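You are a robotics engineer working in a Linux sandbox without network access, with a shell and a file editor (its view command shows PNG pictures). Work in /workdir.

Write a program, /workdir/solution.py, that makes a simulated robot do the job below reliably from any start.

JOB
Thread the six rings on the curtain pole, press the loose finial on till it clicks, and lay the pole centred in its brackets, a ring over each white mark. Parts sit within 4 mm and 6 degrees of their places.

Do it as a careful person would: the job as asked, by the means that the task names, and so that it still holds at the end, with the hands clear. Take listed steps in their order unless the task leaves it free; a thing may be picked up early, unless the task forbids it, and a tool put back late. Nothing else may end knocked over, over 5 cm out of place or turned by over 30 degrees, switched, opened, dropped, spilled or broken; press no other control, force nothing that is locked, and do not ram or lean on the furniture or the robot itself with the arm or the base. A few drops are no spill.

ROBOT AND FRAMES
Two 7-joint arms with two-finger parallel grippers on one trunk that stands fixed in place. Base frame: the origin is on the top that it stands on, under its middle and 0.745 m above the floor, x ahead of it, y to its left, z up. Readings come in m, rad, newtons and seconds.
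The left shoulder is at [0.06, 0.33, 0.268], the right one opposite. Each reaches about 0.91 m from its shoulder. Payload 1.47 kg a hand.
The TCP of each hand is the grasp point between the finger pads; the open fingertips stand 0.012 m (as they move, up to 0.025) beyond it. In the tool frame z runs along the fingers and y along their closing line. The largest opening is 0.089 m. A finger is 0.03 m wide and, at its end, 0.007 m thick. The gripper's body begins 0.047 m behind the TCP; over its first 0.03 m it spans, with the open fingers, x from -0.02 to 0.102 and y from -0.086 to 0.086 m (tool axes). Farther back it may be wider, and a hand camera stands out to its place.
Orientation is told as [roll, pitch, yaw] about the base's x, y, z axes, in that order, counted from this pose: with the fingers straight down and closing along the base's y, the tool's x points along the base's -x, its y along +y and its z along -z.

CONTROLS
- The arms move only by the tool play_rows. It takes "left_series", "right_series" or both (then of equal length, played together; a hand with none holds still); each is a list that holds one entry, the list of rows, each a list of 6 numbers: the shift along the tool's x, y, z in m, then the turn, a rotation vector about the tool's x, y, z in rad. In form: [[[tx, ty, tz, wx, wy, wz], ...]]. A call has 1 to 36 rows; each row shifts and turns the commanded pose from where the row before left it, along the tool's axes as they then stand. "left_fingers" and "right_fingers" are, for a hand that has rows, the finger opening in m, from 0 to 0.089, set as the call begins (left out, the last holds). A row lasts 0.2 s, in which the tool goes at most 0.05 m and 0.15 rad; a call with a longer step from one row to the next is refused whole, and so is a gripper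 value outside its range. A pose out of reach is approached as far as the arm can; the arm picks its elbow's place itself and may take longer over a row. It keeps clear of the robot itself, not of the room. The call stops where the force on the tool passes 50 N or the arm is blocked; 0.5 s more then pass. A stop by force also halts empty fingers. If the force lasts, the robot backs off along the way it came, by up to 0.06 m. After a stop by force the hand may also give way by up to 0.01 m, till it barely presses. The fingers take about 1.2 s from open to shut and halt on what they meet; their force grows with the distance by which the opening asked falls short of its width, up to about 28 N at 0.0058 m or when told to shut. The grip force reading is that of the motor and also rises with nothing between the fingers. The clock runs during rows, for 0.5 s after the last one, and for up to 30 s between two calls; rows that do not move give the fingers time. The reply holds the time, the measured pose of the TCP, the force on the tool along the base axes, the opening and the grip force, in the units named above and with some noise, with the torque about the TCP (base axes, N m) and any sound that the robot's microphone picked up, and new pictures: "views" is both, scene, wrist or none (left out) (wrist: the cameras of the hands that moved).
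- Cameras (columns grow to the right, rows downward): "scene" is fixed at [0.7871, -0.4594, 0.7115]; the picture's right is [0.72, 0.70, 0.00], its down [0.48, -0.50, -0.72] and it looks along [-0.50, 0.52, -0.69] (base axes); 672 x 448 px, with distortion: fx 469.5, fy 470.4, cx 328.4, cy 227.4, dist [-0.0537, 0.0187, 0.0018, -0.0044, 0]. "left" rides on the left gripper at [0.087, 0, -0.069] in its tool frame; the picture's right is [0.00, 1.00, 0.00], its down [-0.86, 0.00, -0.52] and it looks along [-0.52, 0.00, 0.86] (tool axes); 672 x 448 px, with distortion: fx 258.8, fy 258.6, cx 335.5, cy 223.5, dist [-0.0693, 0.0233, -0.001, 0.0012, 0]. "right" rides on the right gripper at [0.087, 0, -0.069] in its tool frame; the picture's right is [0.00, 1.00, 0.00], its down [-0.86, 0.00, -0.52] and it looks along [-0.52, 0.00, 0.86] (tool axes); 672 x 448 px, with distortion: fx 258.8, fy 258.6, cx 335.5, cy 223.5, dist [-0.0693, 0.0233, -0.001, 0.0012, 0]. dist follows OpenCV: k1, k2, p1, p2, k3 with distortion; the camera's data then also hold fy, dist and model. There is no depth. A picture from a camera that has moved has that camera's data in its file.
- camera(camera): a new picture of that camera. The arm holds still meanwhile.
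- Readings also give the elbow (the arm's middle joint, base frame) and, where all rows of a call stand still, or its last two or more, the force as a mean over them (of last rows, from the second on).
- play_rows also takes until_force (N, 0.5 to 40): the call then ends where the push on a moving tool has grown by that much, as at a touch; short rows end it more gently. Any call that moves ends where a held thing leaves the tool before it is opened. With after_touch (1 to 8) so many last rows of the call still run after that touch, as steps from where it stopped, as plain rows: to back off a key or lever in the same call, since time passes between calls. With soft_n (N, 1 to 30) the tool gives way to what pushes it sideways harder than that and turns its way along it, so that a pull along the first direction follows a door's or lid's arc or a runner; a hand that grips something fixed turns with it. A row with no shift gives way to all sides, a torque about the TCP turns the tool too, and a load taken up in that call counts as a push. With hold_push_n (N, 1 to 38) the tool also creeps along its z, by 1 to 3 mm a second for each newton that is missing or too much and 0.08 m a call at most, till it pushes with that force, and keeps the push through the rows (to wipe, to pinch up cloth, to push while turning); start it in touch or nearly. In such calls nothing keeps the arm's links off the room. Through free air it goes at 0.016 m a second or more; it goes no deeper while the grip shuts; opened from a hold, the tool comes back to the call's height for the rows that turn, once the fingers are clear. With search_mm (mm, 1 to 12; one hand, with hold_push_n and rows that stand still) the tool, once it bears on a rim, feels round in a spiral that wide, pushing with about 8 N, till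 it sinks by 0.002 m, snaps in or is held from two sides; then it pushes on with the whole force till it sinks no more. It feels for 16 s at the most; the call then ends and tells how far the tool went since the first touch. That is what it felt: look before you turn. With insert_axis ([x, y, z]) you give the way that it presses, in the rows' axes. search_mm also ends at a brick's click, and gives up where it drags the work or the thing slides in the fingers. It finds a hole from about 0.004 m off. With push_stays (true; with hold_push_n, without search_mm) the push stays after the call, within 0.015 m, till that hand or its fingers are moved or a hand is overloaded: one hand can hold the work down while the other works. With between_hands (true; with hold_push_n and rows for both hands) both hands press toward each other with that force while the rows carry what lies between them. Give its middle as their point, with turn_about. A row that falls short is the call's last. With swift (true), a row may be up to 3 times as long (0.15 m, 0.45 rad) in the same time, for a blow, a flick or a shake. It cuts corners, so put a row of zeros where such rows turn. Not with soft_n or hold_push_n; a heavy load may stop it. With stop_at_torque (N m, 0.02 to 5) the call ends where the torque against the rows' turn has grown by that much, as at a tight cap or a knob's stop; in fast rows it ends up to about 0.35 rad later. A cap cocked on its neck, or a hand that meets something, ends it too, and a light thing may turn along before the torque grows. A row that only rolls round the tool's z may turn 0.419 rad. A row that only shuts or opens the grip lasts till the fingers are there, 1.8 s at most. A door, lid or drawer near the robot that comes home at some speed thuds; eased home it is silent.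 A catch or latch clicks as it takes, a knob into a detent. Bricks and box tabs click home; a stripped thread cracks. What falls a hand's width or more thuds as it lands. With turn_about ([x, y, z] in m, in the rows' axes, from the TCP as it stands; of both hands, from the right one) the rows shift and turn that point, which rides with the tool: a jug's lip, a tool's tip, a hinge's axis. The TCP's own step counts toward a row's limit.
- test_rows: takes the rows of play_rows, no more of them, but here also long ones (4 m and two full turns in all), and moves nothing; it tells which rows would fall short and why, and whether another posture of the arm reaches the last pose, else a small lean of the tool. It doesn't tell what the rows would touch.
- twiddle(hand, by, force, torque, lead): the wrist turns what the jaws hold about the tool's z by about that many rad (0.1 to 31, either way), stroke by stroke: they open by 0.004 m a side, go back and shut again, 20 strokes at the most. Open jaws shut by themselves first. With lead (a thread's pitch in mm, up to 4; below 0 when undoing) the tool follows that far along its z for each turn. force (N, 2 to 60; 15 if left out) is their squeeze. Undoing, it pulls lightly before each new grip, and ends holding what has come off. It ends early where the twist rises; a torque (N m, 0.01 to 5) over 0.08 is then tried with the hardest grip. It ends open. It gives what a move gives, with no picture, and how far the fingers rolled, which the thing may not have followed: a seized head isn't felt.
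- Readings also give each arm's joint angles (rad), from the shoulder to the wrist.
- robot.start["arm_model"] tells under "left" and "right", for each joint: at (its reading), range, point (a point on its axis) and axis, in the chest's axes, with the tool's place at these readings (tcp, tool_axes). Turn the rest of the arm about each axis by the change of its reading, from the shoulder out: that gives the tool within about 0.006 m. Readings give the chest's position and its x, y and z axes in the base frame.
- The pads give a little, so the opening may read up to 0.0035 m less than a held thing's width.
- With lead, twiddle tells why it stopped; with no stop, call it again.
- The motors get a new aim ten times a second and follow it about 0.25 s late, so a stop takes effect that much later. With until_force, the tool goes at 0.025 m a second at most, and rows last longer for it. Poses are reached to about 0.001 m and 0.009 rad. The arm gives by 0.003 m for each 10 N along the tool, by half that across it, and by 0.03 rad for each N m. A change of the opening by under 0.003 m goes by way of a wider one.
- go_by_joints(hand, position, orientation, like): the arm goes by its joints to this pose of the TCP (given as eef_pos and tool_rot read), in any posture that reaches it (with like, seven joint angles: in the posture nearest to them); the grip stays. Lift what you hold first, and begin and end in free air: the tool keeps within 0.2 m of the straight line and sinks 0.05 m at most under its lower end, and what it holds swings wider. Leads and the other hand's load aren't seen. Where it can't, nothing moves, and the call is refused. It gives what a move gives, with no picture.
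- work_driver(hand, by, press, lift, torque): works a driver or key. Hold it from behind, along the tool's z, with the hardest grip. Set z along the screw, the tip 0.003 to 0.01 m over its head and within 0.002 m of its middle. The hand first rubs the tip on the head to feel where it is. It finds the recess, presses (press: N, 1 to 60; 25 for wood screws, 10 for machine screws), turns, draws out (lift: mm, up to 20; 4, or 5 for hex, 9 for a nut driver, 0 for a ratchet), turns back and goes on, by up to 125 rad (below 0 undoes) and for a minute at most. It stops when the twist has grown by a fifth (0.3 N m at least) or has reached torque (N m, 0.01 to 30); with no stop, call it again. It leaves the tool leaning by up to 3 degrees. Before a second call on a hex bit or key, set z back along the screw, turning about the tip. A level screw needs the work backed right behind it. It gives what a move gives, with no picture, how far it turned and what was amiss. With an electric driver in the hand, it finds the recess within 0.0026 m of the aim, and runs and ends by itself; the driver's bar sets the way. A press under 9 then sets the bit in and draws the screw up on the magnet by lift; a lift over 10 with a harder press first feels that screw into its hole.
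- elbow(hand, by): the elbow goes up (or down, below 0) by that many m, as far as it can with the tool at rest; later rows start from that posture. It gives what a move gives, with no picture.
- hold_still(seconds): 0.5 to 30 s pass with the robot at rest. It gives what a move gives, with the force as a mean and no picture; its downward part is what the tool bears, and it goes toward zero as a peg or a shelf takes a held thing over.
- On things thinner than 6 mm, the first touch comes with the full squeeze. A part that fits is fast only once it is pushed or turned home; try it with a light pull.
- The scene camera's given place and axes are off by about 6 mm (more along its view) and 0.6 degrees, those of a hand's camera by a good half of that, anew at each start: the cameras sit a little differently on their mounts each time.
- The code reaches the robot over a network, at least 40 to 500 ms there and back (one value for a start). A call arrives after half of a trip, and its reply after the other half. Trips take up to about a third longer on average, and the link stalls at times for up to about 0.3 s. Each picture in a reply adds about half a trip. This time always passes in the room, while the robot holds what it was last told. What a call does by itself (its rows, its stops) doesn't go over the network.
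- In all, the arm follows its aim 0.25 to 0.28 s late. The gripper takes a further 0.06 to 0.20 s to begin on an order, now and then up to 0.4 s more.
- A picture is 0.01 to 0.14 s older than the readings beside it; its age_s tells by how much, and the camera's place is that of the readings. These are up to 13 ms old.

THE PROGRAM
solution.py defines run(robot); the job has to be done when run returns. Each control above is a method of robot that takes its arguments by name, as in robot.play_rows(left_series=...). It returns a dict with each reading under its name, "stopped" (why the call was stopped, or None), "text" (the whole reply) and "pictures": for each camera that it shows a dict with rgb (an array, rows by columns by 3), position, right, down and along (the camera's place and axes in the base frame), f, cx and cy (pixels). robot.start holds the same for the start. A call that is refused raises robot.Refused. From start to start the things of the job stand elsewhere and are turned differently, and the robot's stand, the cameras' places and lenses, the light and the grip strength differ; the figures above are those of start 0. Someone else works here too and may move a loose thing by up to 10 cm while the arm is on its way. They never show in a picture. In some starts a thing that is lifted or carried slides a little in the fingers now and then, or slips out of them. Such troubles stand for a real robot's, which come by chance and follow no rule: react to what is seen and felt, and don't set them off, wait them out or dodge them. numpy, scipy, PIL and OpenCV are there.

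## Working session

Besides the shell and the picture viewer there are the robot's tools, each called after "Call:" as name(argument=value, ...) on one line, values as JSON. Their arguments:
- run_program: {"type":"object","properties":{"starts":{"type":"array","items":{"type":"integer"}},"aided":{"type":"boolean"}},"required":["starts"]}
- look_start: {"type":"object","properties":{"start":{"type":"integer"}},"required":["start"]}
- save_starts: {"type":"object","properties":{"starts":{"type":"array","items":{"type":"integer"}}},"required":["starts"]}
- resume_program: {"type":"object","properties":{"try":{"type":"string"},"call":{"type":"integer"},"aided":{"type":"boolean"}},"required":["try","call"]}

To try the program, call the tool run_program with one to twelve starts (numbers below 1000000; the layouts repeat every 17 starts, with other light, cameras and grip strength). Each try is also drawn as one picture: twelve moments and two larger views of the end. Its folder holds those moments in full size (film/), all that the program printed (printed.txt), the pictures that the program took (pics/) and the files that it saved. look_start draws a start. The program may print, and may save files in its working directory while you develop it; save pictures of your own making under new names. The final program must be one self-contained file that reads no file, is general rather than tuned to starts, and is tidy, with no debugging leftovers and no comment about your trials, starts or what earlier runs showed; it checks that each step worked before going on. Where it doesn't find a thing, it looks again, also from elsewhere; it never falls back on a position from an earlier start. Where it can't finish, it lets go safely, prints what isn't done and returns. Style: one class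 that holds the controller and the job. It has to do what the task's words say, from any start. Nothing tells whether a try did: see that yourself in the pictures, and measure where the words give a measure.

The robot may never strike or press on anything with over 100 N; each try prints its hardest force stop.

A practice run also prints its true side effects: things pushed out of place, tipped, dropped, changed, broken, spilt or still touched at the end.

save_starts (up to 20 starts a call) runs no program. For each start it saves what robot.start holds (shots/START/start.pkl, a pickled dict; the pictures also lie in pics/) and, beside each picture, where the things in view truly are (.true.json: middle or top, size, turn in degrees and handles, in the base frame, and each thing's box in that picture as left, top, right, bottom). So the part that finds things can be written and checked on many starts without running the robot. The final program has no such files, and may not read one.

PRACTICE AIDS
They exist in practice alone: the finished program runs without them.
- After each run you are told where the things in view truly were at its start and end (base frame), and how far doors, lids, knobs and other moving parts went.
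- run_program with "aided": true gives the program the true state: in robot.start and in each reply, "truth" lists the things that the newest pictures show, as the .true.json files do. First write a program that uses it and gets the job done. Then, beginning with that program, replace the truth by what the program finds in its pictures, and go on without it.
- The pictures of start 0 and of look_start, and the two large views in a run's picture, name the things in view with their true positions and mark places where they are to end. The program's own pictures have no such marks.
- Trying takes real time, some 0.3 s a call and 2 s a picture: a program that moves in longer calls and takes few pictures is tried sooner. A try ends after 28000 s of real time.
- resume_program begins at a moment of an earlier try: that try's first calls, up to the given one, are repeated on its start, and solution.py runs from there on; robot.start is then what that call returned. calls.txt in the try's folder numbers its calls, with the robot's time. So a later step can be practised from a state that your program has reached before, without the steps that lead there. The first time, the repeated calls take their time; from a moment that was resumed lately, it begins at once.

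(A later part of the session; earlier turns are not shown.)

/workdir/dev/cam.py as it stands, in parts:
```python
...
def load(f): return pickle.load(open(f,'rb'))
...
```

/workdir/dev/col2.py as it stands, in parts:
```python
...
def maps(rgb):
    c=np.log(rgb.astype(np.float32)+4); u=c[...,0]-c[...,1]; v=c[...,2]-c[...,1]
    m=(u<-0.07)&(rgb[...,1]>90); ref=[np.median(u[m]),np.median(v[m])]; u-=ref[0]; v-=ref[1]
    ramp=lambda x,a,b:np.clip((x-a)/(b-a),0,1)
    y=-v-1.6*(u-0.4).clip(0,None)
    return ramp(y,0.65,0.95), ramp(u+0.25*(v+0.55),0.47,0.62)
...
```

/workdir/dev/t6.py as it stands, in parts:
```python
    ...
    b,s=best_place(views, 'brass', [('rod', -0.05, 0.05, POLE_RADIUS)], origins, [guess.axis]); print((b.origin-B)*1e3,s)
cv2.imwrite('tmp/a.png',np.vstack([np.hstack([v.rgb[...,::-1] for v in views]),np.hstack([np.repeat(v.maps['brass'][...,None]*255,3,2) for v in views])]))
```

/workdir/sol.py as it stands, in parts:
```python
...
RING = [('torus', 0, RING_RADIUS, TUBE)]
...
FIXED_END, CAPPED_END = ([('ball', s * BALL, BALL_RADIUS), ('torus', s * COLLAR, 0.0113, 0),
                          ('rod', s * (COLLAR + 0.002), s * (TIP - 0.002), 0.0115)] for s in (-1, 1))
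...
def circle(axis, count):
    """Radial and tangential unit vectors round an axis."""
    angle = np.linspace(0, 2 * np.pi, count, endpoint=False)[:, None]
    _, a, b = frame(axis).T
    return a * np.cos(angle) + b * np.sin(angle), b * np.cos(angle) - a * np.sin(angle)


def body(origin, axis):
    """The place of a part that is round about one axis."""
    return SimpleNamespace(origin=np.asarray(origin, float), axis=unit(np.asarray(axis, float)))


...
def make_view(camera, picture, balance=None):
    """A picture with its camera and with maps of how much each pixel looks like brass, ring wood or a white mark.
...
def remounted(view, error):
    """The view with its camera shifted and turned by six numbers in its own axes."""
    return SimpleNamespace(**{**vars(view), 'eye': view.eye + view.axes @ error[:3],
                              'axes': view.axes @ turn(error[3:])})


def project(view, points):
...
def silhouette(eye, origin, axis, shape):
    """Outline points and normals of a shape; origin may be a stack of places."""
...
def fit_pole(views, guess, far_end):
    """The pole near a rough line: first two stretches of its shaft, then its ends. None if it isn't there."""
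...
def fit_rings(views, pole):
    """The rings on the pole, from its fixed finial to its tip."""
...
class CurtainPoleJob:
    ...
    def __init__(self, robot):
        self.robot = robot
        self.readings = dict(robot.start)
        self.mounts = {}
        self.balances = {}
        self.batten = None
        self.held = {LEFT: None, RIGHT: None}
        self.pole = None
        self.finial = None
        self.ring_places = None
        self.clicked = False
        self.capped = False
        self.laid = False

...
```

Call:
run_program(starts=[12], aided=true)

```text
start 12: the program ran to its end; ended at 1704 s after 960 calls; force stops 0; side effects: none; picture: runs/015_start12/film.png
truly, at the start (base frame, m): curtain pole middle [0.481, -0.109, 0.037], turned 180.0 degrees; curtain ring middle [0.5, 0.24, 0.034], turned 0.0 degrees; curtain ring middle [0.458, 0.24, 0.034], turned 0.0 degrees; curtain ring middle [0.416, 0.24, 0.034], turned 0.0 degrees; curtain ring middle [0.374, 0.24, 0.034], turned 0.0 degrees; curtain ring middle [0.332, 0.24, 0.034], turned 0.0 degrees; curtain ring middle [0.29, 0.24, 0.034], turned 0.0 degrees; loose finial middle [0.353, -0.439, 0.037], turned -96.0 degrees; curtain batten middle [0.345, -0.09, 0.049], turned 90.0 degrees; blue work board middle [0.395, -0.09, 0.018], turned 90.0 degrees
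truly, at the end (base frame, m): curtain pole middle [0.334, -0.108, 0.075], turned -179.0 degrees; curtain ring middle [0.341, -0.257, 0.068], turned -89.0 degrees; curtain ring middle [0.339, -0.176, 0.066], turned -89.0 degrees; curtain ring middle [0.337, -0.116, 0.066], turned -89.0 degrees; curtain ring middle [0.338, -0.057, 0.067], turned -89.0 degrees; curtain ring middle [0.333, 0.047, 0.068], turned -89.0 degrees; curtain ring middle [0.331, 0.091, 0.07], turned -89.0 degrees; loose finial middle [0.329, 0.131, 0.075], turned 1.0 degrees; curtain batten middle [0.334, -0.089, 0.049], turned 91.0 degrees; blue work board middle [0.395, -0.09, 0.018], turned 90.0 degrees
89.0] tilt [61, 30, 51, 60, 68, 82]
[777 1375s] round ('right', np.float64(0.06900000000000016), 0) 0.65
[793 1398s] inspect [335.9 -89.2  15.6] shift 1.6 err [-0.9 -0.6 -0.1] tilt 90.0/90 yaw 90.9/1.0
    y [-166.5  -85.4  -26.2   32.7  136.6  180.3] skew [0.5 0.5 0.6 0.7 1.5 1.7] roll [ -79.5  -57.   -58.5  -70.5 -178.5   46.5] sc [41, 50, 51, 53, 63, 44] [34, 27, 29, 33, 34, 33]
    T [-166.8  -85.8  -25.8   33.2  137.2  180.2] yaw [-89.0, -89.0, -89.0, -89.0, -89.0, -89.0] tilt [82, 52, 60, 72, 88, 90]
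[800 1410s] round ('right', np.float64(0.06700000000000016), 0) 0.64
[822 1448s] inspect [336.1 -89.   15. ] shift 0.3 err [-0.2  0.3  0.3] tilt 90.1/90 yaw 90.9/-179.0
    y [-168.2  -87.   -29.2   31.4  135.   179. ] skew [0.9 0.5 5.8 0.7 1.7 1.1] roll [-145.5 -114.  -132.  -141.   -42.    45. ] sc [40, 49, 48, 57, 61, 45] [37, 28, 8, 18, 34, 54]
    T [-168.  -87.  -28.   31.  135.  179.] yaw [-89.0, -89.0, -89.0, -89.0, -89.0, -89.0] tilt [144, 114, 123, 144, 149, 155]
[829 1461s] round ('right', np.float64(0.06700000000000016), 0) 0.66
[857 1514s] inspect [335.3 -89.   16.5] shift -0.6 err [-0.6  0.3  0.1] tilt 90.0/90 yaw 90.9/1.0
    y [-168.7  -87.7  -28.3   30.7  134.8  178.8] skew [0.6 0.4 0.6 0.3 1.4 1. ] roll [  51.   127.5  118.5  108.  -172.5   52.5] sc [39, 48, 51, 55, 67, 43] [18, 26, 22, 19, 61, 29]
    T [-169.  -88.  -28.   31.  135.  179.] yaw [-89.0, -89.0, -89.0, -89.0, -89.0, -89.0] tilt [98, 127, 120, 110, 90, 67]
[864 1526s] round ('right', np.float64(0.06900000000000016), 0) 0.66
[892 1577s] inspect [334.5 -88.8  18.6] shift -1.4 err [-0.3 -0.2  0.1] tilt 90.1/90 yaw 91.0/-179.0
    y [-171.3  -88.8  -29.4   29.8  133.8  177.8] skew [5.5 0.9 1.  0.4 1.7 1.5] roll [  46.5 -115.5 -136.5 -147.   -40.5   48. ] sc [40, 47, 50, 56, 58, 44] [41, 16, 8, 30, 40, 55]
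    T [-170.2  -89.2  -29.2   29.8  133.8  177.8] yaw [-89.0, -89.0, -89.0, -89.0, -89.0, -89.0] tilt [150, 120, 140, 150, 157, 180]
[899 1590s] round ('right', np.float64(0.06900000000000016), 0) 0.64
[927 1638s] inspect [334.1 -88.9  19.5] shift -2.0 err [-0.1  0.1  0.1] tilt 90.1/90 yaw 91.2/1.0
    y [-170.3  -89.3  -29.9   29.   133.1  177.5] skew [0.7 0.8 1.  0.2 2.2 1.6] roll [  43.5  175.5  151.5  150.  -177.    51. ] sc [40, 48, 49, 53, 63, 44] [34, 51, 44, 35, 31, 43]
    T [-170.1  -89.1  -30.1   28.9  133.9  177.9] yaw [-89.0, -89.0, -89.0, -89.0, -89.0, -89.0] tilt [143, 174, 151, 150, 120, 96]
[934 1650s] round ('right', np.float64(0.06700000000000016), 0) 0.65
```

```bash
cd /workdir && head -52 runs/015_start12/printed.txt | cut -c1-230
```

```text
[22 46s] survey [344.8 -90.    2.2] {'left': array([-1.5, -0. , -3. , -6.7, -1.2, -0.6]), 'right': array([-2.4, -3.2,  3.5, -1.8,  2.8,  5.1])} {'right': array([-14.9,  -2.4], dtype=float32), 'left': array([-14.5,  -4.2], dtype=fl
[29 57s] rack [ 50.7 329.9  30.5] [-1000.     -1.3    -0. ] [65.7 49.5 72.7 66.2 52.4 56.3]
[35 64s] pole [136.6  -0.2  36.6] err [ 0.4 -0.2 -0.4] tilt 90.1/90 yaw 90.1/180.0 0.72 0.90
[42 77s] round ('left', -0.07, 30) 0.80
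[49 92s]  held pole tip moved [ 0.2 -1.7 -9.7] err [ 0.5 -0.6  0.6] tilt 91.6/92 yaw -179.5/-81.0 0.77
[55 99s]  held pole tip moved [ 0.2 -0.1 -0.2] err [ 0.7 -0.1  0.5] tilt 89.9/90 yaw 179.9/-90.0 0.73
[61 108s]  held pole tip moved [-0.  -0.2 -0.5] err [0.7 0.2 0.2] tilt 90.1/90 yaw 180.0/-90.0 0.76
[67 120s]  held pole tip moved [-0.6  0.3 -0.8] err [-0.1 -0.4  0.4] tilt 90.0/90 yaw 179.7/-91.0 0.74
[67 120s] threaded [-37.6   4.4  46.4  88.4 130.4 172.4] [38.9 30.4 40.6 23.5 21.2 54.5] [3.3 3.1 2.9 2.7 2.5 2.4]
[73 128s] finial [   7.5 -349.    48.8] err [-0.7  0.   0.8] tilt 0.0/0 0.79 0.68
[81 142s] took finial 0.87
[91 161s]  held finial moved [-0.1  0.   0.1] [-0.6 -0.   0.3] err [-0.8 -0.6  0.1] tilt 90.4/90 0.59
[91 161s]  held pole tip moved [-2.1 -0.9  0.6] err [-0.1 -1.2  0.7] tilt 90.1/90 yaw -90.4/1.0 0.29
   >> [95] heard: snap
[95 172s]   depth 18.2 True [0.7, -0.2, -0.2]
[104 191s]  held pole tip moved [-2.4 -1.9  0.4] err [ 0.3 -1.2  0.8] tilt 89.9/90 yaw 91.1/180.0 0.67
[112 208s] laid [-0.2 31.3 76.2]
[120 217s] inspect [344.7 -90.1   1.9] shift 31.6 err [-0.5 -0.5  0.1] tilt 90.0/90 yaw 89.9/180.0
    y [ -5.3  37.   78.9 120.2 165.6 206.8] skew [1.  0.3 2.8 6.3 6.2 5.8] roll [-180.  -180.  -180.  -136.5  175.5  147. ] sc [65, 44, 45, 55, 43, 57] [43, 48, 49, 41, 39, 33]
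    T [ -4.9  37.1  79.1 121.1 163.1 206.1] yaw [-90.0, -90.0, -88.0, -88.0, -86.0, -86.0] tilt [180, 180, 180, 179, 177, 149]
[143 249s] inspect [344.7 -90.1   1.6] shift 31.7 err [-0.5 -0.4  0.1] tilt 90.0/90 yaw 89.9/180.0
    y [-136.7   37.    78.8  120.5  163.2  206.7] skew [1.3 0.5 2.7 5.4 5.2 5.6] roll [-178.5  178.5 -178.5 -138.   175.5  147. ] sc [65, 44, 45, 60, 41, 57] [44, 44, 45, 44, 43, 31]
    T [-136.9   37.1   79.1  121.1  163.1  206.1] yaw [-90.0, -90.0, -88.0, -88.0, -86.0, -86.0] tilt [180, 180, 180, 179, 177, 149]
[151 265s] round ('left', np.float64(-0.03099999999999993), 0) 0.51
[158 273s]  held pole tip moved [0.8 0.5 1. ] err [-0.2 -0.5  0.7] tilt 89.9/90 yaw 90.2/180.0 0.59
Setback: the pole came down on something.
[169 289s]  held pole tip moved [ 0.5 -0.4  0.1] err [-0.1 -1.   0.4] tilt 89.9/90 yaw 90.1/180.0 0.60
[177 306s] laid [ 0.2 -0.2 76. ]
[185 315s] inspect [344.7 -90.2   1.3] shift -0.2 err [-0.2 -0.4  0.1] tilt 90.1/90 yaw 90.3/-180.0
    y [-171.2    5.    46.8   88.8  131.   174.2] skew [10.1  1.2  2.1  2.4  4.2  5.4] roll [  52.5  178.5 -180.  -180.   -45.    43.5] sc [38, 66, 44, 50, 59, 42] [58, 37, 43, 50, 32, 34]
    T [-168.8    5.2   47.2   89.2  131.2  174.2] yaw [-90.0, -90.0, -87.0, -87.0, -86.0, -85.0] tilt [180, 180, 180, 180, 179, 150]
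[192 327s] round ('right', np.float64(-0.03099999999999993), 0) 0.54
[226 391s] inspect [344.  -90.2   1.8] shift -0.3 err [-0.5  0.5  0.3] tilt 90.1/90 yaw 90.1/0.0
    y [-169.     4.8   45.6   87.5  129.1  172.1] skew [0.3 0.8 1.  1.8 3.9 3.7] roll [ 48.  -43.5 -39.  -45.  -31.5 -69. ] sc [41, 71, 45, 50, 63, 43] [36, 19, 15, 21, 27, 32]
    T [-168.8    5.2   45.2   88.2  130.2  172.2] yaw [-90.0, -90.0, -89.0, -89.0, -88.0, -87.0] tilt [45, 44, 42, 41, 42, 72]
[233 404s] round ('right', np.float64(-0.03099999999999993), 0) 0.56
[249 430s] inspect [343.9 -90.    1.1] shift -0.9 err [-0.5  0.   0.3] tilt 90.1/90 yaw 90.1/0.0
    y [-169.3    4.1   45.2   87.2  128.9  171.9] skew [1.8 0.5 1.2 1.2 3.5 3.1] roll [ -81.   -84.   -78.   -85.5  -30.  -118.5] sc [40, 71, 46, 50, 62, 38] [28, 26, 37, 31, 31, 35]
    T [-170.    4.   45.   87.  129.  172.] yaw [-90.0, -90.0, -89.0, -89.0, -88.0, -88.0] tilt [83, 82, 81, 81, 83, 116]
[256 442s] round ('right', np.float64(-0.03099999999999993), 0) 0.60
[278 482s] inspect [343.  -90.4  -1.6] shift 1.0 err [-0.8 -0.4  0. ] tilt 90.0/90 yaw 89.9/180.0
    y [-168.8    6.3   47.7   89.7  131.8  174.7] skew [5.3 0.5 1.4 1.8 3.1 3.1] roll [  43.5 -139.5 -145.5 -145.5  -40.5   45. ] sc [39, 66, 46, 49, 59, 43] [39, 1, 34, 10, 32, 57]
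    T [-167.6    6.4   48.4   90.4  132.4  175.4] yaw [-90.0, -90.0, -89.0, -88.0, -88.0, -88.0] tilt [155, 150, 150, 150, 152, 173]
[285 495s] round ('right', np.float64(-0.03099999999999993), 0) 0.59
[313 546s] inspect [343.  -90.1  -2.7] shift -0.8 err [-0.3  0.1  0. ] tilt 90.0/90 yaw 89.9/0.0
    y [-169.2    4.7   46.6   88.8  130.1  175.5] skew [1.1 1.  0.5 1.  3.7 7.3] roll [  49.5  -52.5 -180.  -180.  -175.5   48. ] sc [41, 71, 45, 50, 57, 43] [28, 0, 1, 0, 28, 37]
    T [-169.9    4.1   46.1   89.1  131.1  173.1] yaw [-90.0, -90.0, -89.0, -89.0, -89.0, -90.0] tilt [90, 90, 90, 90, 90, 60]
[320 559s] round ('right', np.float64(-0.03099999999999993), 0) 0.55
[354 624s] inspect [341.6 -90.3  -4. ] shift -1.6 err [-0.2  0.1  0.3] tilt 90.1/90 yaw 90.0/180.0
    y [-172.4    3.8   45.6   88.2  130.7  174.5] skew [10.1  0.5  0.3  0.8  2.4  0.4] roll [  48.  -115.5 -126.  -126.  -174.    42. ] sc [41, 66, 43, 49, 61, 42] [57, 6, 20, 18, 29, 27]
    T [-170.7    3.3   45.3   88.3  131.3  174.3] yaw [-90.0, -90.0, -90.0, -90.0, -90.0, -90.0] tilt [120, 120, 120, 120, 120, 153]
[361 637s] round ('right', np.float64(-0.03099999999999993), 0) 0.58
```

View /workdir/runs/015_start12/film.png

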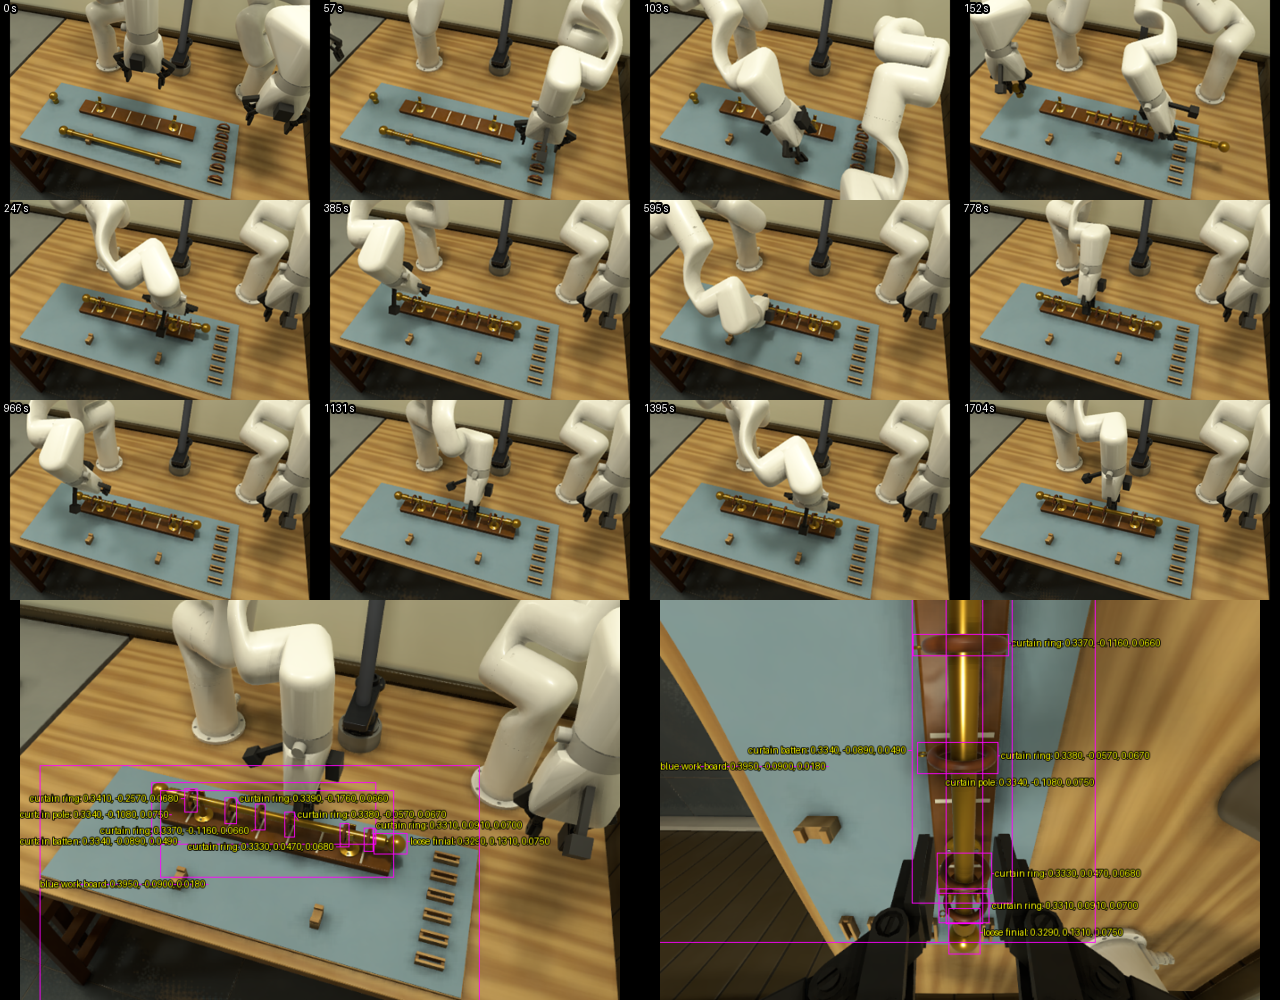

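```bash
cd /workdir && sed -n 157,166p runs/015_start12/calls.txt | cut -c1-200; ls runs/015_start12/pics | sed -n 95,104p; ls runs/015_start12/state_* | head -12 | xargs -n1 basename | tr '\n' ' '; cat runs/015_start12/pics/185_right.json | head -c 700
cat > dev/ov.py <<'E'
import sys,pickle,json,glob,os; sys.path.insert(0,'.')
import sol; from sol import *
np.set_printoptions(precision=1,suppress=True,linewidth=200)
def state(run,n=None):
    fs=sorted(glob.glob(f'runs/{run}/state_*.pkl'),key=lambda f:int(f.split('_')[-1][:-4]))
    if n is not None: fs=[f for f in fs if int(f.split('_')[-1][:-4])<=n]
    return pickle.load(open(fs[-1],'rb'))
def pics(run,a,b):
    fs=[f for f in glob.glob(f'runs/{run}/pics/*.png') if a<=int(os.path.basename(f).split('_')[0])<=b]
    return sorted(fs,key=lambda f:int(os.path.basename(f).split('_')[0]))
def view(f,st):
    p=json.load(open(f[:-4]+'.json')); p['rgb']=cv2.imread(f)[...,::-1]; cam=f[:-4].split('_')[-1]
    return remounted(make_view(cam,p,st['balances'].get(cam)),st['mounts'].get(cam,np.zeros(6)))
def views(run,a,b):
    st=state(run,b); return [view(f,st) for f in pics(run,a,b)]
def crop(v,centre,half,s=4,pts=None,m=None):
    c=project(v,np.asarray(centre)[None])[0]; x0,y0=(c-half).astype(int); hx,hy=np.broadcast_to(half,2)
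    src=v.rgb if m is None else np.repeat(v.maps[m][...,None]*255,3,2)
    M=np.float32([[s,0,(0.5-x0)*s-0.5],[0,s,(0.5-y0)*s-0.5]])
    im=cv2.warpAffine(src,M,(2*hx*s,2*hy*s),flags=cv2.INTER_CUBIC).clip(0,255).astype(np.uint8)
    if pts is not None:
        for q in project(v,pts): cv2.circle(im,tuple(int(t) for t in (q-[x0,y0]+.5)*s),1,(0,255,0),-1)
    return im
def save(rows,f='tmp/a.png'):
    rows=[np.hstack(r) for r in rows]; w=max(r.shape[1] for r in rows)
    cv2.imwrite(f,np.vstack([np.pad(r,((0,0),(0,w-r.shape[1]),(0,0))) for r in rows])[...,::-1])
E
cat > dev/t7.py <<'E'
from ov import *
V=views('015_start12',178,185); print(len(V))
pole=fit_pole(V,body((.345,-.09,.075),Y),CAPPED_END); R=fit_rings(V,pole)
rows=[]
for k,vs in ((0,(0,1,3)),(4,(2,1,3))):
    r=R[k]
    for m in (None,'wood'): rows.append([crop(V[i],r.origin,np.array([60,42]),4,silhouette(V[i].eye,r.origin,r.axis,RING)[0] if m is None else None,m) for i in vs])
save(rows)
E
python3 dev/t7.py
```

```text
157 273.3 s camera
158 273.7 s camera
159 275.2 s play_rows
160 276.4 s play_rows
161 277.5 s play_rows
162 279.9 s play_rows
163 281.9 s play_rows
164 283.8 s play_rows
165 285.9 s play_rows
166 287.1 s play_rows
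201_right.json
201_right.png
202_left.json
202_left.png
213_right.json
213_right.png
215_right.json
215_right.png
217_right.json
217_right.png
state_000.pkl state_022.pkl state_067.pkl state_098.pkl state_112.pkl state_135.pkl state_153.pkl state_164.pkl state_177.pkl state_218.pkl state_241.pkl state_270.pkl 0cat: runs/015_start12/pics/185_right.json: No such file or directory
Traceback (most recent call last):
  File "/workdir/dev/t7.py", line 3, in <module>
    pole=fit_pole(V,body((.345,-.09,.075),Y),CAPPED_END); R=fit_rings(V,pole)
  File "/workdir/sol.py", line 367, in fit_pole
    stretches.append(best_place(views, 'brass', [('rod', -0.05, 0.05, POLE_RADIUS)], origins, [guess.axis])[0])
                     ~~~~~~~~~~^^^^^^^^^^^^^^^^^^^^^^^^^^^^^^^^^^^^^^^^^^^^^^^^^^^^^^^^^^^^^^^^^^^^^^^^^^^^
  File "/workdir/sol.py", line 239, in best_place
    scores = np.array([contrast(views, colour, shape, origins, axis) for axis in axes])
                       ~~~~~~~~^^^^^^^^^^^^^^^^^^^^^^^^^^^^^^^^^^^^^
  File "/workdir/sol.py", line 233, in contrast
    return total / np.sqrt(np.maximum(count, 1) * max(count.max(), 0.3 * points.shape[1]))
                                                      ^^^^^^^^^
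AttributeError: 'int' object has no attribute 'max'
```

View /workdir/tmp/a.png

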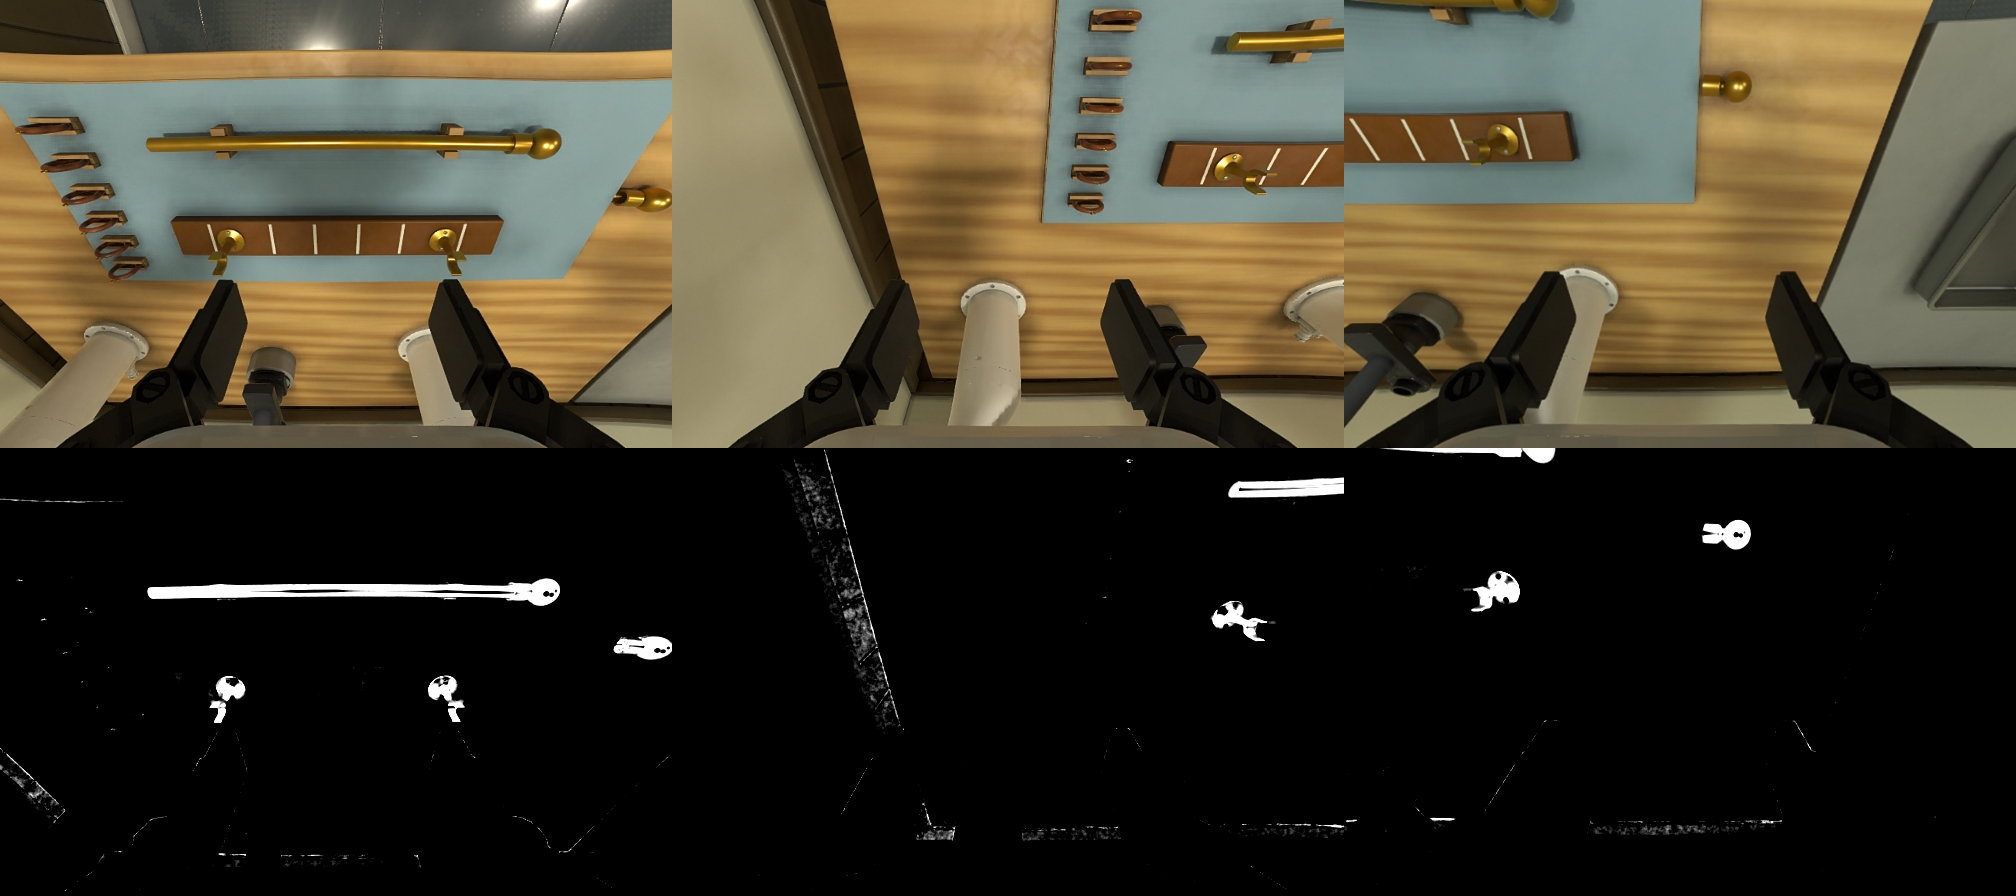

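```bash
cd /workdir && python3 - <<'E'
s=open('dev/ov.py').read()
a=s.index('def pics'); b=s.index('def view(')
s=s[:a]+'''def pics(run,a,b):
    fs=sorted([f for f in glob.glob(f'runs/{run}/pics/*.png') if not os.path.basename(f).startswith('000')],key=lambda f:int(os.path.basename(f).split('_')[0]))
    cs=[int(l.split()[0]) for l in open(f'runs/{run}/calls.txt') if l.strip().endswith('camera')]
    cs=cs[len(cs)-len(fs):]
    return [f for f,c in zip(fs,cs) if a<=c<=b]
'''+s[b:]
open('dev/ov.py','w').write(s)
E
rm tmp/a.png; python3 dev/t7.py && cat $(ls runs/015_start12/pics/*_right.json | head -3 | tail -1) | head -c 600
```

```text
4
{"position": [0.3937, -0.0922, 0.302], "right": [0.0106, -1.0, -0.0022], "down": [-0.8538, -0.0102, 0.5205], "along": [-0.5205, -0.0037, -0.8539], "f": 258.8, "cx": 335.5, "cy": 223.5, "fy": 258.6, "dist": [-0.0693, 0.0233, -0.001, 0.0012, 0], "model": "radial", "age_s": 0.028}
```

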